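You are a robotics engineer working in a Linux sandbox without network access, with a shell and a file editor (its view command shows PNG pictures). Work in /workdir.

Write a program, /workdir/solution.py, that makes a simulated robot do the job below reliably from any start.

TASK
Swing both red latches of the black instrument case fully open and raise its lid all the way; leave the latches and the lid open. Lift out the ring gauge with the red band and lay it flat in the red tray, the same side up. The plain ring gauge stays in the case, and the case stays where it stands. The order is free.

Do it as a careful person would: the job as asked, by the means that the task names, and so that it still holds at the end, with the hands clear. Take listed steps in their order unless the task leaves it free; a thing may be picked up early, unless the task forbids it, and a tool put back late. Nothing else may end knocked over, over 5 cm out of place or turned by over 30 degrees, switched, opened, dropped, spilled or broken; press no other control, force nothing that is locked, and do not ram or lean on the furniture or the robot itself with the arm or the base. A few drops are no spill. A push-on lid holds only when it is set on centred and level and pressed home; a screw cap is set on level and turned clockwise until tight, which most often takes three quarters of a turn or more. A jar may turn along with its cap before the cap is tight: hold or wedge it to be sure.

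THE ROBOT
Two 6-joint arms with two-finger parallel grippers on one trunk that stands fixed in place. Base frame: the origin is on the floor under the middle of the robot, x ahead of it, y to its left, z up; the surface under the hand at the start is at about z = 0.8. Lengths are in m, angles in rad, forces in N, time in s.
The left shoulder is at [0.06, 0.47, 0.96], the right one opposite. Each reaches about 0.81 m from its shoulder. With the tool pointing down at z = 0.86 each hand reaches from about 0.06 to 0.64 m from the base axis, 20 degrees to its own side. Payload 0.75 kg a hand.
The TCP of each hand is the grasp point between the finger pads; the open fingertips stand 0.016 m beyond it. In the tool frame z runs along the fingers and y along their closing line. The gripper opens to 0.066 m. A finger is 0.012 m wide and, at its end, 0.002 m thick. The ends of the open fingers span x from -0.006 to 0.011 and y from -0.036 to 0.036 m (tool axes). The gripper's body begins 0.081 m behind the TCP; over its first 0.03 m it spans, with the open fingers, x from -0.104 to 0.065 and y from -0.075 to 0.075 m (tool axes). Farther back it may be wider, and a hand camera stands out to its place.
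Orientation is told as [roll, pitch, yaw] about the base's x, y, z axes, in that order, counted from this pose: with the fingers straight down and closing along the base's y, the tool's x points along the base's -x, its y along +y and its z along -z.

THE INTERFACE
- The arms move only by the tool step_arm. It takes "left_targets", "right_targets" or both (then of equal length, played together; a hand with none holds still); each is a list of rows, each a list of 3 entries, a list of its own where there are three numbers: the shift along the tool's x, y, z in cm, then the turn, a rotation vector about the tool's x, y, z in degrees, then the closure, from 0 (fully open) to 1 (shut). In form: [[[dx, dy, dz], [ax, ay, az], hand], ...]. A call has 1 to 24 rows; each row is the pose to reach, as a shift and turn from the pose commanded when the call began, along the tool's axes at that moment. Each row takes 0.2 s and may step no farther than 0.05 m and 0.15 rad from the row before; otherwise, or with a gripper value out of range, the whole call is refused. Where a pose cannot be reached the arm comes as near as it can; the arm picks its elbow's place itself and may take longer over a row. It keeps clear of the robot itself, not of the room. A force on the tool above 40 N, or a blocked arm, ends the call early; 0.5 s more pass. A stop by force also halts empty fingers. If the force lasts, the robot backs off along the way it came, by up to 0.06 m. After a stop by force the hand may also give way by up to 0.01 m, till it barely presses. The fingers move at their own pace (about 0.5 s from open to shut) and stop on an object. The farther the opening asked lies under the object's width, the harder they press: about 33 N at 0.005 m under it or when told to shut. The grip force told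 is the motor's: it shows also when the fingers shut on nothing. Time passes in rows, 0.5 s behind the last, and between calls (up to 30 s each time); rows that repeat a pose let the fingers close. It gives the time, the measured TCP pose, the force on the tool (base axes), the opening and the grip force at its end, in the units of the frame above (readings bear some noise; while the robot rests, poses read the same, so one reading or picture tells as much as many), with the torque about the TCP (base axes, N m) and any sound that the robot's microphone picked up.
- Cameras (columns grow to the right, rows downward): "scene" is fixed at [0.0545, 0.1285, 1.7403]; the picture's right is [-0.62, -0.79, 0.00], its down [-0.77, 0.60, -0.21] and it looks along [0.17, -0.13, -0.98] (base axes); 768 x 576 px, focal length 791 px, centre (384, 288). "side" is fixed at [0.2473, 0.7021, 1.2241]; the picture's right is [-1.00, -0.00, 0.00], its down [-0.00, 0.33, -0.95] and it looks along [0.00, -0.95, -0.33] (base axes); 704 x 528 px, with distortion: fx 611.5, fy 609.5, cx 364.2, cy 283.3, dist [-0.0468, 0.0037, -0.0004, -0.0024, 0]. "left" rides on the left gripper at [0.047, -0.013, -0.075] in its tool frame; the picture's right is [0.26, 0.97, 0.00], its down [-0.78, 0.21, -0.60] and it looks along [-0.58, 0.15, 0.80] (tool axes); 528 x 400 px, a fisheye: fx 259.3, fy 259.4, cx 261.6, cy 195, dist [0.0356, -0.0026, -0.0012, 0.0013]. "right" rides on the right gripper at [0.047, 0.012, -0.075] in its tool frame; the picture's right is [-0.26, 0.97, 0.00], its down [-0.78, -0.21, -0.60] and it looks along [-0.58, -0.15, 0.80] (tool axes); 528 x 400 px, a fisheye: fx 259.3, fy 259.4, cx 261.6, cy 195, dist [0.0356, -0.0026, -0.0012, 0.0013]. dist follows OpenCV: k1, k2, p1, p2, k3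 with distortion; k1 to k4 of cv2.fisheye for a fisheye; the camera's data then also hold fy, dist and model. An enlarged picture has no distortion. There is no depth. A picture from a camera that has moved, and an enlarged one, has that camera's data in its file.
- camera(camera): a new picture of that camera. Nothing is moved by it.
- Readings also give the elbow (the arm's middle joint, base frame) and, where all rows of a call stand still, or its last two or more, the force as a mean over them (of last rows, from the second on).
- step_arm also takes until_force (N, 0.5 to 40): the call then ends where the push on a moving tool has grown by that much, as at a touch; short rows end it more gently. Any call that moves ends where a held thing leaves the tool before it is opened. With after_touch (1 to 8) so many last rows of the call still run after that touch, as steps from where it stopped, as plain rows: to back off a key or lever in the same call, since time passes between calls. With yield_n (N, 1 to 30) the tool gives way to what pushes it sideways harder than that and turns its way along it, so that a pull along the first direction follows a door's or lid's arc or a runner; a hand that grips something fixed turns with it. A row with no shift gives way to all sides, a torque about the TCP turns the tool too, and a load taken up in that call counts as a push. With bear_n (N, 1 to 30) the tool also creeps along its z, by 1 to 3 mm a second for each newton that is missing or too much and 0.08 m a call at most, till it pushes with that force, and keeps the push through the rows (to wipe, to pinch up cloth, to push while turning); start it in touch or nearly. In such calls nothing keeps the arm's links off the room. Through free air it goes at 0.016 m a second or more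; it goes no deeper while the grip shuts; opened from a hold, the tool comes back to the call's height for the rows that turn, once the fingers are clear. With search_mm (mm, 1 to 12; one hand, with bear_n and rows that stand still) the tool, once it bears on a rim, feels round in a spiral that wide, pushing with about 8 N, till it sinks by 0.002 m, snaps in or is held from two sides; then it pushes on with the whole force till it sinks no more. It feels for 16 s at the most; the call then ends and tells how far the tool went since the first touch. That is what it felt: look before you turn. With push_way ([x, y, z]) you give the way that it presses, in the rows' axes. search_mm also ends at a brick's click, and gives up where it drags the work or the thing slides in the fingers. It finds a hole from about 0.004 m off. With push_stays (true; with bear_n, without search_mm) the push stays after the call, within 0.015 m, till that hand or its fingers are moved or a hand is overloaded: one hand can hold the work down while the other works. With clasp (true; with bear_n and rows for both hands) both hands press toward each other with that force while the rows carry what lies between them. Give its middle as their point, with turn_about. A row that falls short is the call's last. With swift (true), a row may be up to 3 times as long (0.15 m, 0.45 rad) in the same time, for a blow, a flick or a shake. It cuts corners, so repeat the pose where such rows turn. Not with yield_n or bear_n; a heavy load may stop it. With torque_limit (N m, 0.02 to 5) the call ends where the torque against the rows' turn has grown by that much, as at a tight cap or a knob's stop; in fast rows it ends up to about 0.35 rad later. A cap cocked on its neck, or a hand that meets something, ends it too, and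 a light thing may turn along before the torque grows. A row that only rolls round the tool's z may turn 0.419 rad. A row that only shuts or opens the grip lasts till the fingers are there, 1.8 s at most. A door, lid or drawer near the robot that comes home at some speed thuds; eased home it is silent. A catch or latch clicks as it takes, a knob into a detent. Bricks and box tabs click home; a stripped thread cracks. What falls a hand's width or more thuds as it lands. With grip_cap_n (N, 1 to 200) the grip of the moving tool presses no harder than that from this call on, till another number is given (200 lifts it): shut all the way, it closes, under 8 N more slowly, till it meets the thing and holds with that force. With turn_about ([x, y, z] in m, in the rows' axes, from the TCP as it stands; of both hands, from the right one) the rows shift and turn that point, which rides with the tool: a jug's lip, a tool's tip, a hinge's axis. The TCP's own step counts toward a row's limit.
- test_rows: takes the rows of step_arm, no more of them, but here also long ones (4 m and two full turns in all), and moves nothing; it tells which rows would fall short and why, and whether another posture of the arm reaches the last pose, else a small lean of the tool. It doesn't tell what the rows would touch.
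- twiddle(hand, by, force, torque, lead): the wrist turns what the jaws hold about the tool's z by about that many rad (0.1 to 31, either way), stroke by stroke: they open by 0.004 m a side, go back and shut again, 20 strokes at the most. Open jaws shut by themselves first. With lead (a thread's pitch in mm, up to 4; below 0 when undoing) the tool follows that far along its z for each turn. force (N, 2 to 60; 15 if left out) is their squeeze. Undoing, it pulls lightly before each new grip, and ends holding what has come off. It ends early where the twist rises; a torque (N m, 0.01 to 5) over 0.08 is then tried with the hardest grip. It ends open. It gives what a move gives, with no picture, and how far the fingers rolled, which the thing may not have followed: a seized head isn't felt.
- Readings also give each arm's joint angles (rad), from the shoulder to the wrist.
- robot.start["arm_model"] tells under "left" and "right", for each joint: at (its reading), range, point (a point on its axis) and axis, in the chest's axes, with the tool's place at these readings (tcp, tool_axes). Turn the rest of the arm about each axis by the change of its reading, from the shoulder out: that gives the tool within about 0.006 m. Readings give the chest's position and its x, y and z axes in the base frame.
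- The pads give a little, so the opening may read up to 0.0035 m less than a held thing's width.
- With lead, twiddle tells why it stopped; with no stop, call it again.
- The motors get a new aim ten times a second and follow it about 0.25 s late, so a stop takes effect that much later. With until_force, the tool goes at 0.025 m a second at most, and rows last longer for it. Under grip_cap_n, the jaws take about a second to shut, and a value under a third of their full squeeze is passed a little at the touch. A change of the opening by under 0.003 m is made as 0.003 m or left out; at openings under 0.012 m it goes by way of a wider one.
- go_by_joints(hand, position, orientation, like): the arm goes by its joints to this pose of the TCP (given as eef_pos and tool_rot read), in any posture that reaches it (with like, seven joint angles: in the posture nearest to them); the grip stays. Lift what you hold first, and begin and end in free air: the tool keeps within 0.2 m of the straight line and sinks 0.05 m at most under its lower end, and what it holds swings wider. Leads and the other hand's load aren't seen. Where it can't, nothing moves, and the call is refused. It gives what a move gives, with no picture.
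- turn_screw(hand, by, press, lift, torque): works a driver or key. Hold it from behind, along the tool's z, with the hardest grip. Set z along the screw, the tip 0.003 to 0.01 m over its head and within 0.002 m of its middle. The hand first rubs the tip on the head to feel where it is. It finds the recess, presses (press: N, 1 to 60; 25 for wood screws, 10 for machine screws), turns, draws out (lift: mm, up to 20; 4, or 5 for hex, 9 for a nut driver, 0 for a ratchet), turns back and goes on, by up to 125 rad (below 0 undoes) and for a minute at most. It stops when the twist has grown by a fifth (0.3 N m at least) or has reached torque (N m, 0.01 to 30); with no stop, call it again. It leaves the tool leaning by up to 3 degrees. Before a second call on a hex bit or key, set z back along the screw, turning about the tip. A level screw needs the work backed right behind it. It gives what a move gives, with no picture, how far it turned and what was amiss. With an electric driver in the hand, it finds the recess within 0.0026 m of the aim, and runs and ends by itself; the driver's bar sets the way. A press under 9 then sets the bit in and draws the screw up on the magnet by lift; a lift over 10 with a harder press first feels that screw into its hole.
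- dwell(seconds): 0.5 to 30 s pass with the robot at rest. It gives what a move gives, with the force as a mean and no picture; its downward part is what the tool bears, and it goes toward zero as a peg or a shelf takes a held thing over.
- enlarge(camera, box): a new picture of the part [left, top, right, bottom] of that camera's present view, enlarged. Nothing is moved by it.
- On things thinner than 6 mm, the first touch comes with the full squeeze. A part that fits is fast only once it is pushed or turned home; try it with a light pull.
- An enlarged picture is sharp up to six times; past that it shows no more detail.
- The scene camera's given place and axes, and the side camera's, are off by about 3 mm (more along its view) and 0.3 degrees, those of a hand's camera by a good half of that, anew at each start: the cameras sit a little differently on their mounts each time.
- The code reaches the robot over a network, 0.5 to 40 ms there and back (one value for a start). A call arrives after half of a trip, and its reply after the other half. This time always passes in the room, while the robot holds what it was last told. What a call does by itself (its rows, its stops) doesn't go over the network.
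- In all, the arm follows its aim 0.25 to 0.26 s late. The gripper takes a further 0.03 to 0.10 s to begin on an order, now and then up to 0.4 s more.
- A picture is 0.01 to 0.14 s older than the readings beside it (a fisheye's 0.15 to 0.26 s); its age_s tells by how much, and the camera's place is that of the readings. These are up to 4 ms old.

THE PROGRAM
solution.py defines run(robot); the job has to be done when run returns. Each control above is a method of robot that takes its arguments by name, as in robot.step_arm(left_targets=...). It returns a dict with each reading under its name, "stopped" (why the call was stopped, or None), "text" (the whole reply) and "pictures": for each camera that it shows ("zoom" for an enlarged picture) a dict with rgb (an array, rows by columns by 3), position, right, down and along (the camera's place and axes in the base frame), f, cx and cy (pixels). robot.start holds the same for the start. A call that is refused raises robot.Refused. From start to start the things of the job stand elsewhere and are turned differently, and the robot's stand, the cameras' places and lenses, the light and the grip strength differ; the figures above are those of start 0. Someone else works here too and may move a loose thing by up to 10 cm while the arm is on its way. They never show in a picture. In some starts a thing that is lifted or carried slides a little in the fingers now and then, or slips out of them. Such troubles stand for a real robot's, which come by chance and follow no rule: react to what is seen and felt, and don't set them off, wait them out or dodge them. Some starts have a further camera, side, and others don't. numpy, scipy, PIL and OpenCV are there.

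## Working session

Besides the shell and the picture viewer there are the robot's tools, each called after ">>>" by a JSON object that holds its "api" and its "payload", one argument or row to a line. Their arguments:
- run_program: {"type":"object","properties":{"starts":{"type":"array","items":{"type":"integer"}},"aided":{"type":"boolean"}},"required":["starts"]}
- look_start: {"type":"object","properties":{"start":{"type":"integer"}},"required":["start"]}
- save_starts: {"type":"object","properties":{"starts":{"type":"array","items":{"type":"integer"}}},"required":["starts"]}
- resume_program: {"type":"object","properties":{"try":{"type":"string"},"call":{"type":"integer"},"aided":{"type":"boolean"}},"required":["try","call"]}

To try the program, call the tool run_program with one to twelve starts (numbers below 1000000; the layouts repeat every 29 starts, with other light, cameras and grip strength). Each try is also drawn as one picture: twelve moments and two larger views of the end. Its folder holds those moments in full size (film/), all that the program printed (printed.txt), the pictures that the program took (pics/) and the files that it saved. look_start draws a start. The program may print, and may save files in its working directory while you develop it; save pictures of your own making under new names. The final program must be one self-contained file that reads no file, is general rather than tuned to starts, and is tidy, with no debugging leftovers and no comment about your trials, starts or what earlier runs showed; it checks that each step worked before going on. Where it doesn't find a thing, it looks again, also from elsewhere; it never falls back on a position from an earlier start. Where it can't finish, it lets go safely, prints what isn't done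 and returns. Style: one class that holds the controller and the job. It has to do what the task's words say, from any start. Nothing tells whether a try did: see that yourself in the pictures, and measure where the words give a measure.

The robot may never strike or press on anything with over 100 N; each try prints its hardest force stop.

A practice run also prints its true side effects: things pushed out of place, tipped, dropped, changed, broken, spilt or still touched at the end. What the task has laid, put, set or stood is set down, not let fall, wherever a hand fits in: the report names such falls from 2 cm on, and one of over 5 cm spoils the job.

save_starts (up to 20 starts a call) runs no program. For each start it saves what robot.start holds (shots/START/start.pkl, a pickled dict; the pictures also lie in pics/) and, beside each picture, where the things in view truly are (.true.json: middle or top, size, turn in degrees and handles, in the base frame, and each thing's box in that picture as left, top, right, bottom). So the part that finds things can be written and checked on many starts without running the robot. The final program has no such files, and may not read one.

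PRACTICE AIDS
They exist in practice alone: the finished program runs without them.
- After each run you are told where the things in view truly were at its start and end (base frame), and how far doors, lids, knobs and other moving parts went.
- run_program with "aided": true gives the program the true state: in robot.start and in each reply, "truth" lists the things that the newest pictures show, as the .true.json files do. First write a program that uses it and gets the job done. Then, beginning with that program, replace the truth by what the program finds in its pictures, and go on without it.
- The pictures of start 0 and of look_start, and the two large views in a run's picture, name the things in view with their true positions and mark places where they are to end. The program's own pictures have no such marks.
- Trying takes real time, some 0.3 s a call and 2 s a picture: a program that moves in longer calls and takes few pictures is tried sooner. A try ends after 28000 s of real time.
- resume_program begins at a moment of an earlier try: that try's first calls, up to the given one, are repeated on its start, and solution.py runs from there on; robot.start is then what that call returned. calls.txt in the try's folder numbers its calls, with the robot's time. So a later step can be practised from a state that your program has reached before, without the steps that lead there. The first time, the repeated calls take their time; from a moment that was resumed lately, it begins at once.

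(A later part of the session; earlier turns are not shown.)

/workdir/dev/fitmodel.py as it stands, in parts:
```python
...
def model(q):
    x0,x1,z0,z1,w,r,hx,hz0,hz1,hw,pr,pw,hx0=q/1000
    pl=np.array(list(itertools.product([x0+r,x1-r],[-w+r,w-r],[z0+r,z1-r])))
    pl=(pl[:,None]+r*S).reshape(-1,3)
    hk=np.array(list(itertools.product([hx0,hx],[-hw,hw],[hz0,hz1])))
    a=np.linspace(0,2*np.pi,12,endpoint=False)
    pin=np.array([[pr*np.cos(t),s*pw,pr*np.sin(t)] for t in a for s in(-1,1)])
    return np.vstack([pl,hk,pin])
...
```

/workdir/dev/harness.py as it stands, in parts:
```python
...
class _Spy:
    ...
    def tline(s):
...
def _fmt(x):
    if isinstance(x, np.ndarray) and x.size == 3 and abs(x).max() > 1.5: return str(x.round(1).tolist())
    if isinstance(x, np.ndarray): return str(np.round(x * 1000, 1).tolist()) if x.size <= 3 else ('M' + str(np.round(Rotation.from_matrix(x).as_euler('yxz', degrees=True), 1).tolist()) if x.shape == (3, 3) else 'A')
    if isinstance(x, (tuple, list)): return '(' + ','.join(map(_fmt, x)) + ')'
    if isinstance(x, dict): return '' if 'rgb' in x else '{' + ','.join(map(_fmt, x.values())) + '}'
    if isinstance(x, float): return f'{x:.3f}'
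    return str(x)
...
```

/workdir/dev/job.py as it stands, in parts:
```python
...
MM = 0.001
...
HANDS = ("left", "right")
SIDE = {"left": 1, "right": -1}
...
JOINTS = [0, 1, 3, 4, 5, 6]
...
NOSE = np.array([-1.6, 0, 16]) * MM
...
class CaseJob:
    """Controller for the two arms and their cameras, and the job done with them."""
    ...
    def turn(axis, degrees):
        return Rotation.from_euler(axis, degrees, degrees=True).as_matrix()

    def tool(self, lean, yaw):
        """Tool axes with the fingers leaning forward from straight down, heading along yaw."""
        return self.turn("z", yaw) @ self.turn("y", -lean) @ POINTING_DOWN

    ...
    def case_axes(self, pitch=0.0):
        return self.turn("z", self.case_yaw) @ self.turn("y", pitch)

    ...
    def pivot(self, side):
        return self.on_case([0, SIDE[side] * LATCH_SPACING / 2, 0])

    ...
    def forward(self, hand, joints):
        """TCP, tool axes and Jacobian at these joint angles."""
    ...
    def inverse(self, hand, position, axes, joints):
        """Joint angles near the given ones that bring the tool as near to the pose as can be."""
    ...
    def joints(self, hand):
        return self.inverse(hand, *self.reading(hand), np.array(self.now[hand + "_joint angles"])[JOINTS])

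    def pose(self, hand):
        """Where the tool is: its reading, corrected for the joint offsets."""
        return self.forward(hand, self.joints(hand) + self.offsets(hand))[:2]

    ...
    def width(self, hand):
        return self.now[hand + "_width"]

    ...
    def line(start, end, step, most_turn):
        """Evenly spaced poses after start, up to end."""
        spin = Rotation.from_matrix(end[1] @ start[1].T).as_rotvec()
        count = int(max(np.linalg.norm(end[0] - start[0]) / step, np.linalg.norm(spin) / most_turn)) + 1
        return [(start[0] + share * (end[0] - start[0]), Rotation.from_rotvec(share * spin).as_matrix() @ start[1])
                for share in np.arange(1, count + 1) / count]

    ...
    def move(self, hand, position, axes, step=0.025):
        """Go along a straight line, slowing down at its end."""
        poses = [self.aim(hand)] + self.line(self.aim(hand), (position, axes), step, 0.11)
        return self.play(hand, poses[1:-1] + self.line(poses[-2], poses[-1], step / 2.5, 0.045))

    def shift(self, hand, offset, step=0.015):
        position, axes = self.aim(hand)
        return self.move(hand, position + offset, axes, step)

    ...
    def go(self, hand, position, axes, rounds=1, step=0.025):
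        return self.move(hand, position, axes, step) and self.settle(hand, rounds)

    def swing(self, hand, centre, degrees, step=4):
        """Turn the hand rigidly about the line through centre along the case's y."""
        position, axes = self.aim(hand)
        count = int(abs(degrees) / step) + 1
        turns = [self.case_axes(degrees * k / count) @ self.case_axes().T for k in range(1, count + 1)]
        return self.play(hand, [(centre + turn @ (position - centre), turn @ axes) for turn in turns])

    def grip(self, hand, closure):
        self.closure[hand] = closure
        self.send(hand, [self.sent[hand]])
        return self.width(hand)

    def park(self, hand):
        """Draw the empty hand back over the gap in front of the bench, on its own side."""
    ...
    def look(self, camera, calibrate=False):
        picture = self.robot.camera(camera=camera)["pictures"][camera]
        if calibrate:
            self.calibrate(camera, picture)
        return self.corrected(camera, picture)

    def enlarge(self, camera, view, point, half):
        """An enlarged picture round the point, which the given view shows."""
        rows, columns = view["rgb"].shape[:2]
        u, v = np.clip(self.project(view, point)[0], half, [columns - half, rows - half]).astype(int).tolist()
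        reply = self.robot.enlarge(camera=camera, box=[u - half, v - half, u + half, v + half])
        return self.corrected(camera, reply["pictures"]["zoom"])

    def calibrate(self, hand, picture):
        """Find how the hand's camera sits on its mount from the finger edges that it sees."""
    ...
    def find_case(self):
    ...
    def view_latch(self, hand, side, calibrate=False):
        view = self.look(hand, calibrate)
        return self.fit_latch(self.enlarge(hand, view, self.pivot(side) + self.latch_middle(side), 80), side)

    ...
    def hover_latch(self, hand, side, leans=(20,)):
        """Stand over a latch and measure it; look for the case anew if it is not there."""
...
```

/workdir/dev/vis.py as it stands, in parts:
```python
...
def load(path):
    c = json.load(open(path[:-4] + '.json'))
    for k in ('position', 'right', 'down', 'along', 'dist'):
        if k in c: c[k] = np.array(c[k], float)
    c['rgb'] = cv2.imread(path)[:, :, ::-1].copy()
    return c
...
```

```bash
cd /workdir; sed -n 1,330p dev/job.py
```

```text
"""Open the instrument case and move the red-banded ring gauge into the red tray."""
import itertools

import cv2
import numpy as np
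from scipy.ndimage import map_coordinates
from scipy.optimize import least_squares, minimize
from scipy.spatial.transform import Rotation

MM = 0.001
UP = np.array([0.0, 0.0, 1.0])
HANDS = ("left", "right")
SIDE = {"left": 1, "right": -1}

# The robot. Points on the fingers are given in the tool's axes.
JOINTS = [0, 1, 3, 4, 5, 6]
JOINT_LAG = np.radians([[-0.15, -1.4, -0.35, -0.05, -0.1, -0.1], [0.15, 0.5, 0.4, 0.05, 0.1, 0.1]])
POINTING_DOWN = np.diag([-1.0, 1.0, -1.0])
ARM_REACH = 0.597
WRIST_TO_TCP = 0.2
NOSE = np.array([-1.6, 0, 16]) * MM
TIP = np.array([3, 0, 16]) * MM
PAD = np.array([3, 0, 9]) * MM
FINGER_EDGES = np.array([[[14.07, 11.09, -10], [7.66, 4.19, 15.88]],
                         [[7.66, 0, 15.88], [-1.64, 0, 16.02]],
                         [[-1.64, 0, 16.02], [-10.46, 2.3, -10]]]) * MM

# The case. Its origin lies between the latch pivots; x points to the hinge, y to the left.
BENCH_Z = 0.8
PIVOT_Z = BENCH_Z + 0.019
WALL_Z = BENCH_Z + 0.036
LATCH_SPACING = 0.184
LATCH_WIDTH = 0.028
LATCH_OPEN = 80
KEEPER_WIDTH = 0.024
CASE_MIDDLE = np.array([94, 0, 0]) * MM
CASE_SIZE = np.array([180, 240]) * MM
HINGE = np.array([184, 0, 17]) * MM
LID_OPEN = 100

# The ring gauge, whose band runs round its middle, and the tray.
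RING_RADIUS = 0.03
RING_HEIGHT = 0.018
BAND_Z = BENCH_Z + 0.014
TRAY_SIZE = np.array([140, 110]) * MM
TRAY_RIM_Z = BENCH_Z + 0.025
TRAY_FLOOR_Z = BENCH_Z + 0.003


class CaseJob:
    """Controller for the two arms and their cameras, and the job done with them."""

    def __init__(self, robot):
        self.robot = robot
        self.now = robot.start
        self.model = robot.start["arm_model"]
        self.chest = np.array(robot.start["chest position"])
        self.sent = {hand: self.reading(hand) for hand in HANDS}
        self.aim_joints = {hand: self.joints(hand) for hand in HANDS}
        self.lag = {hand: JOINT_LAG.copy() for hand in HANDS}
        self.sense = {hand: np.ones(6, int) for hand in HANDS}
        self.closure = dict.fromkeys(HANDS, 0.0)
        self.finger_views = {hand: [] for hand in HANDS}
        self.finger_votes = dict.fromkeys(HANDS, 0.0)
        self.camera_error = {hand: np.zeros(3) for hand in HANDS}
        # What the looks at the latches refine: both arms' joint offsets, and the case's x, y and yaw.
        self.estimate = np.zeros(15)
        self.spread = np.diag(np.r_[np.full(12, np.radians(1.5)), np.ones(3)] ** 2)
        self.case_origin = np.zeros(3)
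        self.latch_shape = self.latch_points()
        self.latch_angle = dict.fromkeys(HANDS, 0.0)
        self.latch_touched = dict.fromkeys(HANDS, False)

    # ------------------------------------------------------------------ geometry

    @staticmethod
    def turn(axis, degrees):
        return Rotation.from_euler(axis, degrees, degrees=True).as_matrix()

    def tool(self, lean, yaw):
        """Tool axes with the fingers leaning forward from straight down, heading along yaw."""
        return self.turn("z", yaw) @ self.turn("y", -lean) @ POINTING_DOWN

    @property
    def case_yaw(self):
        return np.degrees(self.estimate[14])

    def case_axes(self, pitch=0.0):
        return self.turn("z", self.case_yaw) @ self.turn("y", pitch)

    def on_case(self, point):
        return self.case_origin + self.case_axes() @ point

    def pivot(self, side):
        return self.on_case([0, SIDE[side] * LATCH_SPACING / 2, 0])

    @staticmethod
    def other(hand):
        return HANDS[hand == "left"]

    def shoulder(self, hand):
        return self.chest + self.model[hand]["point"][1]

    def stretch(self, hand, position, axes):
        """Distance from shoulder to wrist that a tool pose needs."""
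        return np.linalg.norm(position - WRIST_TO_TCP * axes[:, 2] - self.shoulder(hand))

    def nearer_hand(self, point):
        return min(HANDS, key=lambda hand: np.linalg.norm(point - self.shoulder(hand)))

    # ------------------------------------------------------------------ the arms

    def forward(self, hand, joints):
        """TCP, tool axes and Jacobian at these joint angles."""
        model = self.model[hand]
        frame, origin, ways, points = np.eye(3), self.chest, [], []
        for index, angle in zip(JOINTS, joints):
            axis, point = np.array(model["axis"][index]), np.array(model["point"][index])
            ways.append(frame @ axis)
            points.append(origin + frame @ point)
            frame = frame @ cv2.Rodrigues(axis / np.linalg.norm(axis) * (angle - model["at"][index]))[0]
            origin = points[-1] - frame @ point
        position = origin + frame @ model["tcp"]
        axes = Rotation.from_matrix(frame @ np.transpose(model["tool_axes"])).as_matrix()
        return position, axes, np.hstack([np.cross(ways, position - points), ways]).T

    def inverse(self, hand, position, axes, joints):
        """Joint angles near the given ones that bring the tool as near to the pose as can be."""
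        low, high = np.array(self.model[hand]["range"])[JOINTS].T
        for _ in range(12):
            here, frame, jacobian = self.forward(hand, joints)
            error = np.r_[position - here, Rotation.from_matrix(axes @ frame.T).as_rotvec()]
            if np.linalg.norm(error) < 2e-5:
                break
            step = np.linalg.solve(jacobian.T @ jacobian + 1e-4 * np.eye(6), jacobian.T @ error)
            joints = np.clip(joints + step / max(1, np.abs(step).max() / 0.2), low + 0.06, high - 0.06)
        return joints

    def offsets(self, hand):
        first = 6 * HANDS.index(hand)
        return self.estimate[first:first + 6]

    def reading(self, hand):
        axes = Rotation.from_euler("xyz", self.now[hand + "_tool_rot"]).as_matrix() @ POINTING_DOWN
        return np.array(self.now[hand + "_eef_pos"]), axes

    def joints(self, hand):
        return self.inverse(hand, *self.reading(hand), np.array(self.now[hand + "_joint angles"])[JOINTS])

    def pose(self, hand):
        """Where the tool is: its reading, corrected for the joint offsets."""
        return self.forward(hand, self.joints(hand) + self.offsets(hand))[:2]

    def aim(self, hand):
        """Where the tool is meant to be."""
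        return self.forward(hand, self.aim_joints[hand] + self.offsets(hand))[:2]

    def width(self, hand):
        return self.now[hand + "_width"]

    @staticmethod
    def line(start, end, step, most_turn):
        """Evenly spaced poses after start, up to end."""
        spin = Rotation.from_matrix(end[1] @ start[1].T).as_rotvec()
        count = int(max(np.linalg.norm(end[0] - start[0]) / step, np.linalg.norm(spin) / most_turn)) + 1
        return [(start[0] + share * (end[0] - start[0]), Rotation.from_rotvec(share * spin).as_matrix() @ start[1])
                for share in np.arange(1, count + 1) / count]

    def command(self, hand):
        """The pose to order so that each joint, trailing by its friction, rests at its aim."""
        return self.forward(hand, self.aim_joints[hand] + self.lag[hand][self.sense[hand], range(6)])[:2]

    def send(self, hand, commands):
        """Order the poses one after another; false if the robot stopped on the way."""
        poses = [self.sent[hand]]
        for pose in commands:
            poses += self.line(poses[-1], pose, 0.048, 0.145)
        poses = poses[1:] + poses[-1:]
        for first in range(0, len(poses), 24):
            part = poses[first:first + 24]
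            origin, frame = self.sent[hand]
            rows = [[(100 * frame.T @ (position - origin)).tolist(),
                     Rotation.from_matrix(frame.T @ axes).as_rotvec(degrees=True).tolist(),
                     self.closure[hand]] for position, axes in part]
            self.now = self.robot.step_arm(**{hand + "_targets": rows})
            self.sent[hand] = part[-1]
            if self.now["stopped"]:
                self.sent[hand] = self.reading(hand)
                self.aim_joints[hand] = self.joints(hand)
                return False
        return True

    def play(self, hand, poses):
        """Run the tool through the poses."""
        commands = []
        for position, axes in poses:
            before = self.aim_joints[hand]
            after = self.inverse(hand, position, axes, before + self.offsets(hand)) - self.offsets(hand)
            self.sense[hand] = np.where(abs(after - before) > 5e-4, after > before, self.sense[hand])
            self.aim_joints[hand] = after
            commands.append(self.command(hand))
        return self.send(hand, commands)

    def move(self, hand, position, axes, step=0.025):
        """Go along a straight line, slowing down at its end."""
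        poses = [self.aim(hand)] + self.line(self.aim(hand), (position, axes), step, 0.11)
        return self.play(hand, poses[1:-1] + self.line(poses[-2], poses[-1], step / 2.5, 0.045))

    def shift(self, hand, offset, step=0.015):
        position, axes = self.aim(hand)
        return self.move(hand, position + offset, axes, step)

    def settle(self, hand, rounds, tolerance=0.9 * MM):
        """In free air, learn how far each joint trails and close the gap to the aim."""
        for _ in range(rounds):
            if np.linalg.norm(self.aim(hand)[0] - self.pose(hand)[0]) < tolerance:
                break
            error = self.aim_joints[hand] - self.joints(hand)
            self.lag[hand][self.sense[hand], range(6)] += 0.8 * error
            self.lag[hand] = np.clip(self.lag[hand], JOINT_LAG - 0.025, JOINT_LAG + 0.025)
            self.sense[hand] = np.where(abs(error) > 1e-3, error > 0, self.sense[hand])
            if not self.send(hand, [self.command(hand)]):
                return False
        return True

    def go(self, hand, position, axes, rounds=1, step=0.025):
        return self.move(hand, position, axes, step) and self.settle(hand, rounds)

    def swing(self, hand, centre, degrees, step=4):
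        """Turn the hand rigidly about the line through centre along the case's y."""
        position, axes = self.aim(hand)
        count = int(abs(degrees) / step) + 1
        turns = [self.case_axes(degrees * k / count) @ self.case_axes().T for k in range(1, count + 1)]
        return self.play(hand, [(centre + turn @ (position - centre), turn @ axes) for turn in turns])

    def grip(self, hand, closure):
        self.closure[hand] = closure
        self.send(hand, [self.sent[hand]])
        return self.width(hand)

    def park(self, hand):
        """Draw the empty hand back over the gap in front of the bench, on its own side."""
        position, axes = self.aim(hand)
        rest = np.array([0.22, 0.42 * SIDE[hand], 1.1])
        if np.linalg.norm(position - rest) < 0.04:
            return
        if position[2] < 0.95:
            self.move(hand, np.array([position[0] - 0.04, position[1], 0.97]), axes)
        self.closure[hand] = 0.0
        self.move(hand, rest, self.tool(10, -20 * SIDE[hand]), 0.035)

    # ------------------------------------------------------------------ cameras

    @staticmethod
    def project(view, points):
        offsets = np.atleast_2d(points) - view["position"]
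        x, y, z = offsets @ view["right"], offsets @ view["down"], offsets @ view["along"]
        if view.get("model") == "fisheye":
            radius = np.hypot(x, y) + 1e-12
            angle = np.arctan2(radius, z)
            scale = angle * np.polyval([*view["dist"][::-1], 1], angle ** 2) / radius
        else:
            scale = 1 / z
        return np.stack([view["cx"] + view["f"] * x * scale,
                         view["cy"] + view.get("fy", view["f"]) * y * scale], -1)

    @staticmethod
    def rays(view, pixels):
        flat = (np.atleast_2d(pixels) - [view["cx"], view["cy"]]) / [view["f"], view.get("fy", view["f"])]
        if view.get("model") == "fisheye":
            radius = np.linalg.norm(flat, axis=1) + 1e-12
            angle = radius
            for _ in range(8):
                angle = radius / np.polyval([*view["dist"][::-1], 1], angle ** 2)
            local = np.c_[flat * (np.sin(angle) / radius)[:, None], np.cos(angle)]
        else:
            if "dist" in view:
                flat = cv2.undistortPoints(flat[:, None], np.eye(3), np.array(view["dist"]))[:, 0]
            local = np.c_[flat, np.ones(len(flat))]
        world = local @ np.array([view["right"], view["down"], view["along"]])
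        return world / np.linalg.norm(world, axis=1, keepdims=True)

    def on_level(self, view, pixels, z):
        """Where the pixels' rays meet the level plane at height z."""
        rays = self.rays(view, pixels)
        return view["position"] + rays * ((z - view["position"][2]) / np.minimum(rays[:, 2:], -1e-3))

    def corrected(self, camera, picture):
        """The picture with the place and axes that its camera truly has."""
        view = dict(picture, position=np.array(picture["position"], float))
        if camera in HANDS:
            (read, read_axes), (position, axes) = self.reading(camera), self.pose(camera)
            view["position"] = position + axes @ (read_axes.T @ (view["position"] - read) - self.camera_error[camera])
            view.update({key: axes @ read_axes.T @ view[key] for key in ("right", "down", "along")})
        return view

    def look(self, camera, calibrate=False):
        picture = self.robot.camera(camera=camera)["pictures"][camera]
        if calibrate:
            self.calibrate(camera, picture)
        return self.corrected(camera, picture)

    def enlarge(self, camera, view, point, half):
        """An enlarged picture round the point, which the given view shows."""
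        rows, columns = view["rgb"].shape[:2]
        u, v = np.clip(self.project(view, point)[0], half, [columns - half, rows - half]).astype(int).tolist()
        reply = self.robot.enlarge(camera=camera, box=[u - half, v - half, u + half, v + half])
        return self.corrected(camera, reply["pictures"]["zoom"])

    def calibrate(self, hand, picture):
        """Find how the hand's camera sits on its mount from the finger edges that it sees."""
        position, axes = self.reading(hand)
        points, along, sides = [], [], []
        for side, (start, end) in itertools.product((-1, 1), FINGER_EDGES):
            for share in np.linspace(0.12, 0.9, 14 if abs(end[2] - start[2]) > 0.01 else 8):
                point = start + share * (end - start) + [0, self.width(hand) / 2, 0]
                points.append(position + axes @ (point * [1, side, 1]))
                along.append(axes @ ((end - start) * [1, side, 1]))
                sides.append([side])
        points = np.array(points)
        way = self.project(picture, points + 0.03 * np.array(along)) - self.project(picture, points)
        normal = way[:, ::-1] * [-1, 1] * sides / np.linalg.norm(way, axis=1, keepdims=True)
        grey = cv2.GaussianBlur(picture["rgb"].mean(2, dtype=np.float32), (0, 0), 0.8)
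        slopes = np.gradient(grey)[::-1]

        def score(errors):
            moved = points + (np.atleast_2d(errors) * MM @ axes.T)[:, None]
            where = self.project(picture, moved.reshape(-1, 3)).T[::-1]
            edge = sum(map_coordinates(slope, where, order=1).reshape(-1, len(points)) * part
                       for slope, part in zip(slopes, normal.T))
```

```bash
cd /workdir; sed -n 330,700p dev/job.py
```

```text
                       for slope, part in zip(slopes, normal.T))
            return (np.sign(edge) * np.log1p(np.abs(edge) / 3.6)).mean(1)

        grid = np.array(list(itertools.product(range(-7, 8), repeat=3)), float)
        self.finger_views[hand].append(score)
        self.finger_votes[hand] = self.finger_votes[hand] + score(grid)
        best = grid[np.argmax(self.finger_votes[hand])]
        fit = minimize(lambda error: -sum(view(error)[0] for view in self.finger_views[hand]), best,
                       method="Nelder-Mead",
                       options=dict(xatol=0.03, fatol=1e-3, initial_simplex=best + 0.6 * np.eye(4, 3)))
        self.camera_error[hand] = fit.x * MM

    def lookouts(self):
        """Pictures of the bench from one place after another, with the arms out of the way."""
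        for hand in HANDS:
            self.park(hand)
        yield self.look("scene")
        for y, hand in itertools.product((0.2, 0.0), HANDS):
            self.move(hand, np.array([0.22, y * SIDE[hand], 1.03]), self.tool(0, 0))
            view = self.look(hand)
            self.park(hand)
            yield view

    @staticmethod
    def redness(view):
        image = cv2.GaussianBlur(view["rgb"].astype(np.float32), (0, 0), 0.7)
        excess = image[..., 0] - image[..., 1:].max(2)
        return excess, (excess > 35) & (excess > 0.3 * image[..., 0])

    def red_patches(self, view, least):
        """Outlines of the red patches with at least so many pixels, the largest first."""
        excess, mask = self.redness(view)
        count, labels, stats, _ = cv2.connectedComponentsWithStats(mask.astype(np.uint8))
        outlines = []
        for label in sorted(range(1, count), key=lambda label: -stats[label, 4]):
            x, y, wide, high, area = stats[label]
            if area < least:
                break
            corner = np.maximum([x - 4, y - 4], 0)
            window = np.s_[corner[1]:y + high + 4, corner[0]:x + wide + 4]
            patch = labels[window] == label
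            values = excess[window] * cv2.dilate(patch.astype(np.uint8), np.ones((5, 5)))
            fine = cv2.resize(values, None, fx=4, fy=4) > 0.5 * np.median(values[patch])
            contours, _ = cv2.findContours(fine.astype(np.uint8), cv2.RETR_EXTERNAL, cv2.CHAIN_APPROX_SIMPLE)
            outlines.append((max(contours, key=cv2.contourArea)[:, 0] + 0.5) / 4 - 0.5 + corner)
        return outlines

    def silhouette(self, view, outline):
        """A function telling by how many pixels a body's points stand out beyond the outline, all round."""
        rays = self.rays(view, outline)
        middle = rays.mean(0) / np.linalg.norm(rays.mean(0))
        across = np.cross(view["down"], middle)
        across /= np.linalg.norm(across)
        frame = np.stack([across, np.cross(middle, across), middle], 1)
        angles = np.linspace(0, 2 * np.pi, 48, endpoint=False)
        ways = np.stack([np.cos(angles), np.sin(angles)])

        def extent(directions):
            local = directions @ frame
            return (local[:, :2] / local[:, 2:] @ ways).max(0) * view["f"]

        seen = extent(rays)
        return lambda points: extent(points - view["position"]) - seen

    # ------------------------------------------------------------------ the case

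    @staticmethod
    def latch_points():
        """Points that span a shut latch (plate, hook and pin), from its pivot."""
        ball = np.array([way for way in itertools.product((-1, 0, 1), repeat=3) if any(way)], float)
        ball /= np.linalg.norm(ball, axis=1, keepdims=True)
        plate = np.array(list(itertools.product((-5.9, -5.3), (-11.9, 11.9), (-1.3, 32.4))))
        hook = list(itertools.product((-5.9, 4), (-13.9, 13.9), (27.3, 34.3)))
        pin = [(3.3 * np.cos(angle), y, 3.3 * np.sin(angle))
               for angle in np.arange(12) * np.pi / 6 for y in (-13.5, 13.5)]
        return np.vstack([(plate[:, None] + 2.1 * ball).reshape(-1, 3), hook, pin]) * MM

    def latch_middle(self, side):
        """The middle of a latch as it now stands, from its pivot."""
        return self.case_axes(-self.latch_angle[side]) @ np.array([-3, 0, 18]) * MM

    def latch_pair(self, view):
        """The case's x, y and yaw from two latch-sized red patches that stand as its latches do."""
        spots = []
        for outline in self.red_patches(view, 25):
            spot = {}
            for side in HANDS:
                middle = self.latch_middle(side)
                flat = self.on_level(view, outline, PIVOT_Z + middle[2])
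                spot[side] = (flat.min(0) + flat.max(0)) / 2 - middle
            if 0.018 < np.ptp(flat, axis=0).max() < 0.08:
                spots.append(spot)
        best, least = None, 16
        for left, right in itertools.permutations(spots, 2):
            span = left["left"] - right["right"]
            yaw = np.arctan2(-span[0], span[1])
            cost = ((np.linalg.norm(span) - LATCH_SPACING) / 0.005) ** 2 + (yaw / 0.19) ** 2
            if cost < least:
                best, least = np.r_[(left["left"] + right["right"])[:2] / 2, yaw], cost
        return best

    def find_case(self):
        for view in self.lookouts():
            found = self.latch_pair(view)
            if found is not None:
                self.estimate[12:] = found
                self.spread[12:], self.spread[:, 12:] = 0, 0
                self.doubt_case(*((0.03, 4) if view.get("model") == "fisheye" else (0.008, 0.8)))
                self.case_origin = np.r_[found[:2], PIVOT_Z]
                return
        raise RuntimeError("the case was not found")

    def doubt_case(self, distance, degrees):
        """Allow for the case having shifted and turned by about so much."""
        self.spread[12:, 12:] += np.diag([distance, distance, np.radians(degrees)]) ** 2

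    def fit_latch(self, view, side):
        """Pivot, and roll, opening angle and yaw in the case's axes, of the latch in a close view."""
        patches = self.red_patches(view, 3000)
        if not patches:
            return None
        near, frame = self.pivot(side), self.case_axes()
        expected = self.project(view, near + self.latch_middle(side))
        misfit = self.silhouette(view, min(patches, key=lambda patch: np.linalg.norm(patch.mean(0) - expected)))

        def residuals(x):
            axes = frame @ self.turn("yxz", [-x[4], x[3], x[5]])
            return np.r_[misfit(self.latch_shape @ axes.T + near + x[:3] * MM) / 0.4, x[:3] / 20, x[[3, 5]] / 3]

        fit = min((least_squares(residuals, [0, 0, 0, 0, angle, 0], loss="soft_l1") for angle in (0, 40, 80)),
                  key=lambda fit: fit.cost)
        if 0.4 * np.sqrt(np.mean(fit.fun[:48] ** 2)) > 2.5 or np.linalg.norm(fit.x[:3]) > 40:
            return None
        return near + fit.x[:3] * MM, fit.x[3:]

    def view_latch(self, hand, side, calibrate=False):
        view = self.look(hand, calibrate)
        return self.fit_latch(self.enlarge(hand, view, self.pivot(side) + self.latch_middle(side), 80), side)

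    def sight_latch(self, hand, side, calibrate=False):
        """Measure a latch with the free hand's camera, and refine the case's place and the joint offsets."""
        found = self.view_latch(hand, side, calibrate)
        if found is None:
            return False
        pivot, (roll, angle, yaw) = found
        position, _, jacobian = self.forward(hand, self.joints(hand) + self.offsets(hand))
        sway = np.vstack([jacobian[:3] + np.cross(jacobian[3:].T, pivot - position).T,
                          self.case_axes().T @ jacobian[3:]])
        arm = self.pivot(side) - self.case_origin
        columns = 6 * HANDS.index(hand) + np.arange(6)
        effect = np.zeros((6, 15))
        effect[:, columns] = -sway
        effect[:2, 12:14], effect[:3, 14], effect[5, 14] = np.eye(2), np.cross(UP, arm), 1
        surprise = np.r_[pivot - arm - [*self.estimate[12:14], PIVOT_Z], np.radians([roll, -angle, yaw])]
        noise = np.diag(np.r_[np.array([0.8, 0.8, 1.2]) * MM,
                              np.radians([0.7, 1000 if self.latch_touched[side] else 1, 0.9])] ** 2)
        if surprise @ np.linalg.solve(effect @ self.spread @ effect.T + noise, surprise) > 35:
            self.doubt_case(0.03, 8)
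        gain = self.spread @ effect.T @ np.linalg.inv(effect @ self.spread @ effect.T + noise)
        change = gain @ surprise
        self.estimate = self.estimate + change
        self.spread = self.spread - gain @ effect @ self.spread
        moved = sway @ change[columns]
        self.case_origin = self.case_origin + pivot + moved[:3] - self.pivot(side)
        self.latch_angle[side] = angle - np.degrees(moved[4]) if self.latch_touched[side] else 0.0
        return True

    def hover_latch(self, hand, side, leans=(20,)):
        """Stand over a latch and measure it; look for the case anew if it is not there."""
        self.closure[hand] = 0.0
        for _ in range(3):
            for lean in leans:
                axes = self.tool(lean, self.case_yaw)
                self.go(hand, self.pivot(side) + self.case_axes() @ [-0.015, 0, 0.065] - axes @ NOSE, axes)
                if not self.sight_latch(hand, side, calibrate=True):
                    break
            else:
                return
            self.find_case()
        raise RuntimeError(f"the {side} latch could not be made out")

    def pinch(self, hand, side, spot, lean, thickness):
        """Close the fingers on both sides of a spot, given from the latch's pivot."""
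        self.closure[hand] = 0.25
        for standoff, rounds in (([-0.008, 0, 0.014], 1), ([0, 0, 0], 3)):
            axes = self.tool(lean, self.case_yaw)
            target = self.pivot(side) + self.case_axes() @ (spot + standoff) - axes @ NOSE
            if not self.go(hand, target, axes, rounds, 0.015) or any(standoff) and not self.sight_latch(hand, side):
                return False
        self.doubt_case(0.004, 1.5)
        return abs(self.grip(hand, 1.0) - thickness) < 4 * MM

    def pull_latch(self, hand, side):
        """Pry the latch off its catch, with the lid's edge as a fulcrum, and swing it half open."""
        angle = self.latch_angle[side]
        spot = self.turn("y", -angle) @ np.array([1.5, 0, 23]) * MM
        if self.pinch(hand, side, spot, 14, LATCH_WIDTH):
            self.latch_touched[side] = True
            pivot = self.pivot(side)
            for degrees in (17, 6, 6, 6):
                if angle > 5.5 or not self.swing(hand, self.pivot(side) + 0.033 * UP, degrees):
                    break
                seen = self.view_latch(hand, side)
                if seen:
                    pivot, angle = seen[0], seen[1][1]
            if angle > 5.5:
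                self.swing(hand, pivot, angle - 48)
        self.grip(hand, 0.0)
        self.shift(hand, -0.025 * self.aim(hand)[1][:, 2])

    def press_latch(self, hand, side):
        """Press the half-open latch down to its stop with the shut fingertips."""
        axes = self.tool(12, self.case_yaw)
        hook = np.array([4, 0, 30]) * MM
        path = [self.pivot(side) + self.case_axes(-angle) @ hook - axes @ TIP
                for angle in np.linspace(min(self.latch_angle[side], LATCH_OPEN), LATCH_OPEN, 6)]
        path += [path[-1] - depth * UP for depth in (0.004, 0.008)]
        self.closure[hand] = 0.97
        if self.go(hand, path[0] + 0.012 * UP, axes, 2, 0.012):
            self.play(hand, [(point, axes) for point in path])
        self.doubt_case(0.002, 0.7)
        self.shift(hand, 0.04 * UP)

    def open_latch(self, side):
        hand = self.nearer_hand(self.pivot(side))
        self.park(self.other(hand))
        self.hover_latch(hand, side, (45, 0))
        pressed = False
        for _ in range(6):
            if self.latch_angle[side] < 33:
                self.pull_latch(hand, side)
            else:
                self.press_latch(hand, side)
                pressed = True
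            self.hover_latch(hand, side)
            if pressed and self.latch_angle[side] > LATCH_OPEN - 2:
                return
        raise RuntimeError(f"the {side} latch is not fully open")

    # ------------------------------------------------------------------ the lid

    def lift_lid(self, hand, side):
        """Lift the lid by the keeper behind a latch; its hinge then holds it."""
        held = (self.pinch(hand, side, np.array([3.5, 0, 23]) * MM, 45, KEEPER_WIDTH)
                and self.swing(hand, self.on_case(HINGE), 38, 3)
                and self.width(hand) > KEEPER_WIDTH - 4 * MM)
        self.grip(hand, 0.0)
        self.shift(hand, self.case_axes() @ [-0.05, 0, 0.01])
        return held

    def push_lid(self, hand, start, end):
        """Put the shut fingertips under the lid and push it over."""
        hinge = self.on_case(HINGE + [0, SIDE[hand] * 0.055, 0])
        axes = self.tool(72, self.case_yaw)

        def spot(angle, radius, gap):
            return hinge + self.case_axes(angle) @ [-radius, 0, -gap] - axes @ NOSE

        self.closure[hand] = 0.97
        self.go(hand, spot(start, 0.215, 0.025), axes)
        self.move(hand, spot(start, 0.16, 0.025), axes, 0.015)
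        self.play(hand, [(spot(angle, 0.16, 0), axes) for angle in np.linspace(start - 5, end - 6, 20)])
        for angle in (end - 4, end - 2, end, end + 1.5):
            self.move(hand, spot(angle, 0.16, 0), axes)
            nose = self.case_axes().T @ (self.pose(hand)[0] + self.pose(hand)[1] @ NOSE - hinge)
            self.robot.say('nose angle', angle, np.degrees(np.arctan2(nose[2], -nose[0])).round(1))
            if angle == end - 4:
                self.look(hand)
        self.doubt_case(0.004, 1.5)
        self.shift(hand, self.case_axes() @ [-0.1, 0, 0], 0.025)

    def raise_lid(self):
        hand = self.nearer_hand(self.case_origin)
        self.park(self.other(hand))
        if self.lift_lid(hand, hand):
            self.push_lid(hand, 34, LID_OPEN)

    # ------------------------------------------------------------------ the job

    def run(self):
        for hand in HANDS:
            self.calibrate(hand, self.robot.start["pictures"][hand])
        self.find_case()
        last = self.nearer_hand(self.case_origin)
        self.open_latch(self.other(last))
        self.open_latch(last)
        self.raise_lid()
        self.experiment(last)

    def experiment(self, hand):
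        views = []
        def keep(v):
            views.append(dict(view=v, T=dict(self.robot.T), origin=self.case_origin, yaw=self.case_yaw)); return v
        self.closure[hand] = 0.0
        self.go(hand, self.on_case([0.0, 0.03 * SIDE[hand], 0.12]), self.tool(50, 0))
        keep(self.look(hand))
        self.park(hand)
        keep(self.look("scene"))
        centre = self.on_case(CASE_MIDDLE)
        axes = self.tool(30, -35 * SIDE[hand])
        self.go(hand, centre + [-0.04, 0, 0.1], axes)
        keep(self.look(hand))
        self.go(hand, centre + [-0.01, -0.05, 0.04], axes)
        view = keep(self.look(hand))
        keep(self.enlarge(hand, view, centre + [0, -0.05, 0], 100))
        self.park(hand)
        pickle.dump(views, open('views.pkl', 'wb'))


def run(robot):
    CaseJob(robot).run()
```

```bash
cd /workdir; cat dev/harness.py; cat dev/e8.py; cat dev/mk.sh dev/pr.sh
```

```text
# ======================= dev harness (not part of the final program) =======================
import pickle, functools, traceback, sys
class _Spy:
    def __init__(s, robot):
        s.r = robot; s.start = robot.start; s.Refused = robot.Refused; s.log = []; s.T = {}; s.n = 0; s.f = open('dev.txt', 'w'); s.T0 = {}
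        s.eat(robot.start); s.last = ''
    def eat(s, r):
        for t in r.get('truth', []) or []:
            s.T[t['name']] = t; s.T0.setdefault(t['name'], t)
    def tline(s):
        T, T0 = s.T, s.T0; o = []
        for n, k in (('left case latch', 'L'), ('right case latch', 'R')):
            if n in T:
                d = np.round((np.array(T[n]['pivot']) - T0[n]['pivot']) * 1000).astype(int)
                o.append(f"{k}{T[n]['now']:.0f}({d[0]},{d[1]},{d[2]})")
        if 'instrument case lid' in T: o.append(f"lid{T['instrument case lid']['now']:.1f}")
        for n, k in (('red-banded ring gauge', 'ring'), ('scrap tray', 'tray')):
            if n in T and (k == 'ring' and T.get('instrument case lid', {}).get('now', 0) > 90 or T[n]['centre'] != T0[n]['centre']): o.append(f"{k}{T[n]['centre']}t{T[n].get('tilt')}".replace(' ', ''))
        return ' '.join(o)
    def say(s, *a):
        print(s.n, *a, file=s.f, flush=True)
    def __getattr__(s, name):
        f = getattr(s.r, name)
        def g(**kw):
            r = f(**kw); s.n += 1; s.eat(r)
            s.log.append(dict(n=s.n, name=name, kw=kw, r={k: v for k, v in r.items() if k not in ('pictures', 'text', 'truth')}, T=dict(s.T)))
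            if name == 'step_arm':
                h = 'left' if 'left_targets' in kw else 'right'
                j = s.job; j.now = r; p = j.pose(h)[0]
                s.say('   .', h[0], len(kw[h + '_targets']), np.round(p * 1000).astype(int).tolist(), 'e', np.round((j.aim(h)[0] - p) * 1000, 1).tolist(), 'w', r[h + '_width'], s.tline(), *[v for k, v in r.items() if 'sound' in k or 'heard' in k])
                if r['stopped']: s.say('STOPPED', r['stopped'])
            return r
        return g
def _fmt(x):
    if isinstance(x, np.ndarray) and x.size == 3 and abs(x).max() > 1.5: return str(x.round(1).tolist())
    if isinstance(x, np.ndarray): return str(np.round(x * 1000, 1).tolist()) if x.size <= 3 else ('M' + str(np.round(Rotation.from_matrix(x).as_euler('yxz', degrees=True), 1).tolist()) if x.shape == (3, 3) else 'A')
    if isinstance(x, (tuple, list)): return '(' + ','.join(map(_fmt, x)) + ')'
    if isinstance(x, dict): return '' if 'rgb' in x else '{' + ','.join(map(_fmt, x.values())) + '}'
    if isinstance(x, float): return f'{x:.3f}'
    return str(x)
_WATCH = 'find_case fit_latch sight_latch pinch pull_latch press_latch lift_lid push_lid lid_angle fit_ring find_ring find_tray fit_tray take_ring set_down carry ring_in_tray grasp_plan relay_spot'.split()
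def _wrap(name):
    f = getattr(CaseJob, name)
    @functools.wraps(f)
    def g(self, *a, **k):
        r = f(self, *a, **k); s = self.robot
        extra = {'find_case': lambda: (self.case_origin, self.case_yaw), 'sight_latch': lambda: (self.pivot(a[1]), np.degrees(self.offsets(a[0])).round(1).tolist().__str__(), self.latch_angle[a[1]]), 'calibrate': lambda: self.camera_error[a[0]], 'hover_latch': lambda: self.latch_angle[a[1]]}.get(name, lambda: '')()
        s.say(name, *[x for x in a if isinstance(x, str)], '->', _fmt(r).replace(' ', ''), _fmt(extra).replace(' ', ''), '|', s.tline())
        return r
    setattr(CaseJob, name, g)
for _n in _WATCH:
    if hasattr(CaseJob, _n): _wrap(_n)
def run(robot):
    spy = _Spy(robot)
    try: spy.job = CaseJob(spy); spy.job.run()
    except Exception: spy.say('EXC', traceback.format_exc()); print('EXC', traceback.format_exc()[-300:])
    pickle.dump(spy.log, open('log.pkl', 'wb'))


def _trial(self, hand, side, cap, lean=19, x=3.5, z=23, down=0, pull=0, centre=(4, 45), roll=0, yaw=0, steps=6, step=3):
    say = self.robot.say
    now = lambda: self.robot.T[side + ' case latch']['now']
    self.closure[hand] = 0.3
    for standoff, rounds in (([-0.008, 0, 0.014], 0), ([0, 0, 0], 2)):
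        axes = self.turn('x', roll) @ self.tool(lean, self.case_yaw + yaw)
        self.go(hand, self.pivot(side) + self.case_axes() @ (np.array([x, 0, z]) * MM + standoff) - axes @ NOSE, axes, rounds, 0.015)
        if any(standoff): self.sight_latch(hand, side)
    self.doubt_case(0.004, 1.5)
    self.closure[hand] = 1.0
    self.now = self.robot.step_arm(**{hand + '_targets': [[[0, 0, 0], [0, 0, 0], 1.0]] * 4, 'grip_cap_n': cap})
    p0 = np.array(self.robot.T[side + ' case latch']['pivot'])
    def nose():
        p, a = self.pose(hand); n = (p + a @ NOSE - self.pivot(side) - self.robot.T[side + ' case latch']['pivot'] + p0) * 1000
        return f'({n[0]:.1f},{n[2]:.1f})'
    out = [nose()]; off = np.array([-pull, 0, -down]) * MM
    if down or pull: self.shift(hand, off); out.append(f'{now()}{nose()}')
    g = self.now[hand + '_grip_force']; top = 0
    for k in range(steps):
        if not self.swing(hand, self.pivot(side) + np.array([centre[0], 0, centre[1]]) * MM + off, step): out.append('STOP'); break
        out.append(f'{now()}[{-10*self.now[hand + "_moment"][1]:.0f}]'); top = max(top, now())
        if now() > 9: break
    out.append(nose()); out.append(f'Fz{self.now[hand + "_force"][2]}')
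    if down or pull: self.shift(hand, -off)
    self.grip(hand, 0.3)
    say('TRIAL', cap, g, *out, 'after', now(), self.robot.tline())
    return top, now()


def _run(self):
    say = self.robot.say
    for hand in HANDS:
        self.calibrate(hand, self.robot.start["pictures"][hand])
    self.find_case()
    side = "right"; hand = self.nearer_hand(self.pivot(side))
    self.hover_latch(hand, side, (45, 0))
    for v in _V:
        say('TRIAL', v)
        for cap in _CAPS:
            top, after = _trial(self, hand, side, cap, **v)
            if after > 1:
                say('TRIAL popped'); self.closure[hand] = 0.97; axes = self.tool(30, self.case_yaw)
                for spot in ([-0.035, 0, 0.05], [-0.035, 0, 0.028], [-0.005, 0, 0.028], [-0.03, 0, 0.028], [-0.02, 0, 0.05]):
                    self.go(hand, self.pivot(side) + self.case_axes() @ spot - axes @ NOSE, axes, 0)
                self.doubt_case(0.005, 2)
            if after > 1: break
_CAPS = (10, 14, 18, 24, 200)
_V = [dict(z=z, lean=12, x=4-(45-z)*0.117-0.5, steps=9) for z in (20, 17, 13, 9)]
CaseJob.run = _run
cd /workdir; cat dev/job.py ${1:+dev/$1.py} dev/harness.py > solution.py; python3 -c "import solution"
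cat $1/dev.txt | sed 's/, /,/g; s/   \. / /' | cut -c1-200
```

```bash
cd /workdir
cat > dev/e10.py <<'E'


def _trial(self, hand, side, lean=55, heading=70, zn=13, depth=8, press=3, steps=12, step=3, pics=True):
    say = self.robot.say
    s = SIDE[side]
    now = lambda: self.robot.T[side + ' case latch']['now']
    self.grip(hand, 0.6)
    axes = self.tool(lean, self.case_yaw - s * heading)
    nose = NOSE + [0, s * self.width(hand) / 2, 0]
    def at(x, y, z): return self.pivot(side) + self.case_axes() @ (np.array([x, s * y, z]) * MM) - axes @ nose
    def where():
        p, a = self.pose(hand); n = self.case_axes().T @ (p + a @ nose - self.pivot(side)) * 1000
        return f'({n[0]:.1f},{s*n[1]:.1f},{n[2]:.1f})'
    def pic():
        if pics:
            v = self.look(hand); p, a = self.pose(hand); self.enlarge(hand, v, p + a @ nose, 70)
    self.go(hand, at(-25, 40, 55), axes)
    self.go(hand, at(-12, 24, zn + 2), axes, 1, 0.015)
    say('oblique', _fmt(self.view_latch(hand, side)), _fmt(self.pivot(side)))
    self.go(hand, at(-3, 20, zn), axes, 3, 0.01); out = [where()]; pic()
    self.move(hand, at(1.5 + press, 20, zn), axes, 0.01); out.append(where())
    self.move(hand, at(1.5 + press, 14 - depth, zn), axes, 0.005); out.append(where()); pic()
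    centre = at(4, 14, zn - 7) + axes @ nose
    for k in range(steps):
        if not self.swing(hand, centre, -step): out.append('STOP'); break
        out.append(f'{now()}{where()}')
        if now() > 9: break
    pic()
    say('TRIAL', *out, self.robot.tline())
    self.shift(hand, self.case_axes() @ [0, s * 0.025, 0.005])
    self.shift(hand, np.array([-0.02, 0, 0.04]))
    return now()


def _run(self):
    for hand in HANDS:
        self.calibrate(hand, self.robot.start["pictures"][hand])
    self.find_case()
    for side in ("right", "left"):
        hand = side
        self.hover_latch(hand, side, (45, 0))
        _trial(self, hand, side)
        self.park(hand)
CaseJob.run = _run
E
sh dev/mk.sh e10; cat dev/fake.py; python3 - <<'E'
import pickle,sys,numpy as np
sys.path.insert(0,'dev')
from job import *
class R: pass
r=R(); r.start=pickle.load(open('shots/0/start.pkl','rb'))
j=CaseJob(r)
print(np.array(j.model['right']['range'])[JOINTS])
for name,(x,y) in dict(l0=(.296,.02),l25=(.296,-.193),l8=(.396,.123),l8m=(.396,-.307),l21m=(.346,-.251),l0m=(.296,-.204),l11=(.454,-.072)).items():
  for lean,head in ((55,70),):
    q=j.joints('right'); out=[]
    poses=j.line(j.forward('right',q)[:2],(np.array([x-.03,y-.03,.9]),j.tool(20,0)),.03,.1)
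    ax=j.tool(lean,head); nose=NOSE+[0,-.0125,0]; c=np.array([x,y-.01,.832])
    poses+=j.line(poses[-1],(c-ax@nose,ax),.03,.1)
    for p,a in poses: q=j.inverse('right',p,a,q)
    for sw in (0,10,20,30):
        T=j.turn('y',-sw); p=c+T@(-ax@nose); a=T@ax
        q=j.inverse('right',p,a,q); pp,aa,_=j.forward('right',q)
        if sw in (0,30): out.append((np.round(q,2).tolist(), round(np.linalg.norm(pp-p)*1000,1)))
    print(name,lean,head,*out)
E
```

```text
import sys,pickle,numpy as np,time
sys.path.insert(0,'dev'); from job import *
class R: pass
r=R(); r.start=pickle.load(open('shots/11/start.pkl','rb')); j=CaseJob(r)
for h in HANDS: print(j.pose(h)[0]-j.reading(h)[0], j.joints(h)-np.array(r.start[h+'_joint angles'])[JOINTS])
def step_arm(**kw):
    rows=list(kw.values())[0]; print(len(rows),np.round(rows[-1][0],1),np.round(rows[-1][1],1)); return r.start
r.step_arm=step_arm; t=time.time(); j.park('left'); j.move('left',np.array([.45,.1,.87]),j.tool(45,0)); print(time.time()-t,j.aim('left')); j.move('left',np.array([.65,-.1,.87]),j.tool(0,0)); print(j.aim('left'))
[[-3.05433  3.05433]
 [-1.81514  1.22173]
 [ 0.03491  3.10669]
 [-3.05433  3.05433]
 [-1.8326   2.19911]
 [-3.05433  3.05433]]
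l0 55 70 ([1.1, 0.46, 2.09, -2.99, 0.34, 2.99], np.float64(30.0)) ([1.23, 0.59, 2.14, -2.8, 0.81, 2.47], np.float64(0.0))
l25 55 70 ([0.55, 0.08, 2.84, -2.99, 0.68, 2.99], np.float64(125.6)) ([0.75, 0.47, 2.83, -2.99, 1.37, 2.58], np.float64(68.6))
l8 55 70 ([1.02, 1.16, 0.09, 0.16, 2.14, -0.04], np.float64(150.0)) ([1.11, 1.16, 0.09, -0.12, 2.14, -0.2], np.float64(154.4))
l8m 55 70 ([-0.04, 0.29, 2.44, 1.57, 0.89, -2.63], np.float64(0.0)) ([-0.05, 0.47, 2.6, 2.1, 1.16, -2.99], np.float64(0.4))
l21m 55 70 ([0.21, 0.22, 2.6, 1.9, 0.82, -2.77], np.float64(0.0)) ([0.28, 0.46, 2.74, 2.47, 1.25, -2.99], np.float64(0.4))
l0m 55 70 ([0.49, 0.06, 2.88, -2.99, 0.7, 2.99], np.float64(134.9)) ([0.7, 0.48, 2.87, -2.99, 1.4, 2.56], np.float64(79.1))
l11 55 70 ([0.61, 0.53, 1.93, 1.9, 0.52, -2.33], np.float64(0.0)) ([0.7, 0.61, 2.08, 2.77, 0.78, -2.99], np.float64(0.2))
```

>>> {"api": "run_program", "payload": {
  "starts": [0],
  "aided": true
}}

```text
start 0: the program ran to its end; ended at 96 s after 86 calls; force stops 0; side effects: extenso case lid was not taken as far as it goes; picture: runs/018_start0/film.png
truly, at the start (base frame, m): left case latch middle [0.291, 0.204, 0.836], turned to 0.0 degrees (shut 0.0, open 80.0); right case latch middle [0.291, 0.02, 0.836], turned to 0.0 degrees (shut 0.0, open 80.0); instrument case lid middle [0.39, 0.112, 0.85], turned to -0.0 degrees (shut 0.0, open 100.0); scrap tray middle [0.379, -0.199, 0.812], turned -120.0 degrees; thread ring gauge middle [0.39, 0.162, 0.814], turned -88.0 degrees; instrument case middle [0.383, 0.112, 0.818], turned -90.0 degrees; projector lamp switch middle [0.485, -0.2, 0.86], turned to -0.0 degrees (shut 0.0, open 70.0); notching machine clamp lever middle [0.64, 0.285,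 1.023], turned to 0.0 degrees (shut 0.0, open 70.0); plain impact blank middle [0.35, 0.405, 0.809], turned -86.0 degrees; plain impact blank middle [0.39, 0.405, 0.809], turned -87.0 degrees; plain impact blank middle [0.43, 0.405, 0.809], turned -88.0 degrees; projector focus dial middle [0.485, -0.28, 0.86], turned to -0.0 degrees (shut 0.0, open 200.0); notching ram middle [0.693, 0.23, 1.163], slid to 0.0 (shut 0.0, open 0.12); steel specimen tray middle [0.39, 0.45, 0.808], turned -90.0 degrees; notched impact bar middle [0.35, 0.495, 0.809], turned -89.0 degrees; notched impact bar middle [0.39, 0.495, 0.809], turned -92.0 degrees
truly, at the end (base frame, m): left case latch middle [0.295, 0.197, 0.836], turned to 0.0 degrees (shut 0.0, open 80.0); right case latch middle [0.296, 0.013, 0.836], turned to 0.0 degrees (shut 0.0, open 80.0); instrument case lid middle [0.394, 0.106, 0.85], turned to -0.0 degrees (shut 0.0, open 100.0); scrap tray middle [0.379, -0.199, 0.812], turned -120.0 degrees; plain impact blank middle [0.35, 0.405, 0.809], turned -86.0 degrees; plain impact blank middle [0.39, 0.405, 0.809], turned -87.0 degrees; steel specimen tray middle [0.39, 0.45, 0.808], turned -90.0 degrees; plain impact blank middle [0.43, 0.405, 0.809], turned -88.0 degrees; projector focus dial middle [0.485, -0.28, 0.86], turned to -0.0 degrees (shut 0.0, open 200.0); test order middle [0.41, -0.5, 0.8], its own corners [[0.298, -0.437, 0.801], [0.313, -0.585, 0.8], [0.522, -0.563, 0.8], [0.507, -0.415, 0.8]], 100% lying open; projector lamp switch middle [0.485, -0.2, 0.86], turned to -0.0 degrees (shut 0.0, open 70.0); thread ring gauge middle [0.394, 0.156, 0.814], turned -88.0 degrees; notching machine clamp lever middle [0.64, 0.285, 1.023], turned to 0.0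 degrees (shut 0.0, open 70.0)
truly, parts that move: left case latch turns from 0 (shut) to 80 (open) degrees: 0 at the start, 0 to 0 on the way, 0 at the end; right case latch turns from 0 (shut) to 80 (open) degrees: 0 at the start, 0 to 0 on the way, 0 at the end; instrument case lid turns from 0 (shut) to 100 (open) degrees: -0 at the start, -0 to -0 on the way, -0 at the end; projector lamp switch turns from 0 (shut) to 70 (open) degrees: -0 at the start, -0 to -0 on the way, -0 at the end; notching machine clamp lever turns from 0 (shut) to 70 (open) degrees: 0 at the start, 0 to 0 on the way, 0 at the end; projector focus dial turns from 0 (shut) to 200 (open) degrees: -0 at the start, -0 to -0 on the way, -0 at the end; notching ram slides from 0 (shut) to 120 (open) mm: 0 at the start, 0 to 0 on the way, 0 at the end; cooling bath temperature dial turns from 0 (shut) to 120 (open) degrees: -0 at the start, -0 to -0 on the way, -0 at the end
```

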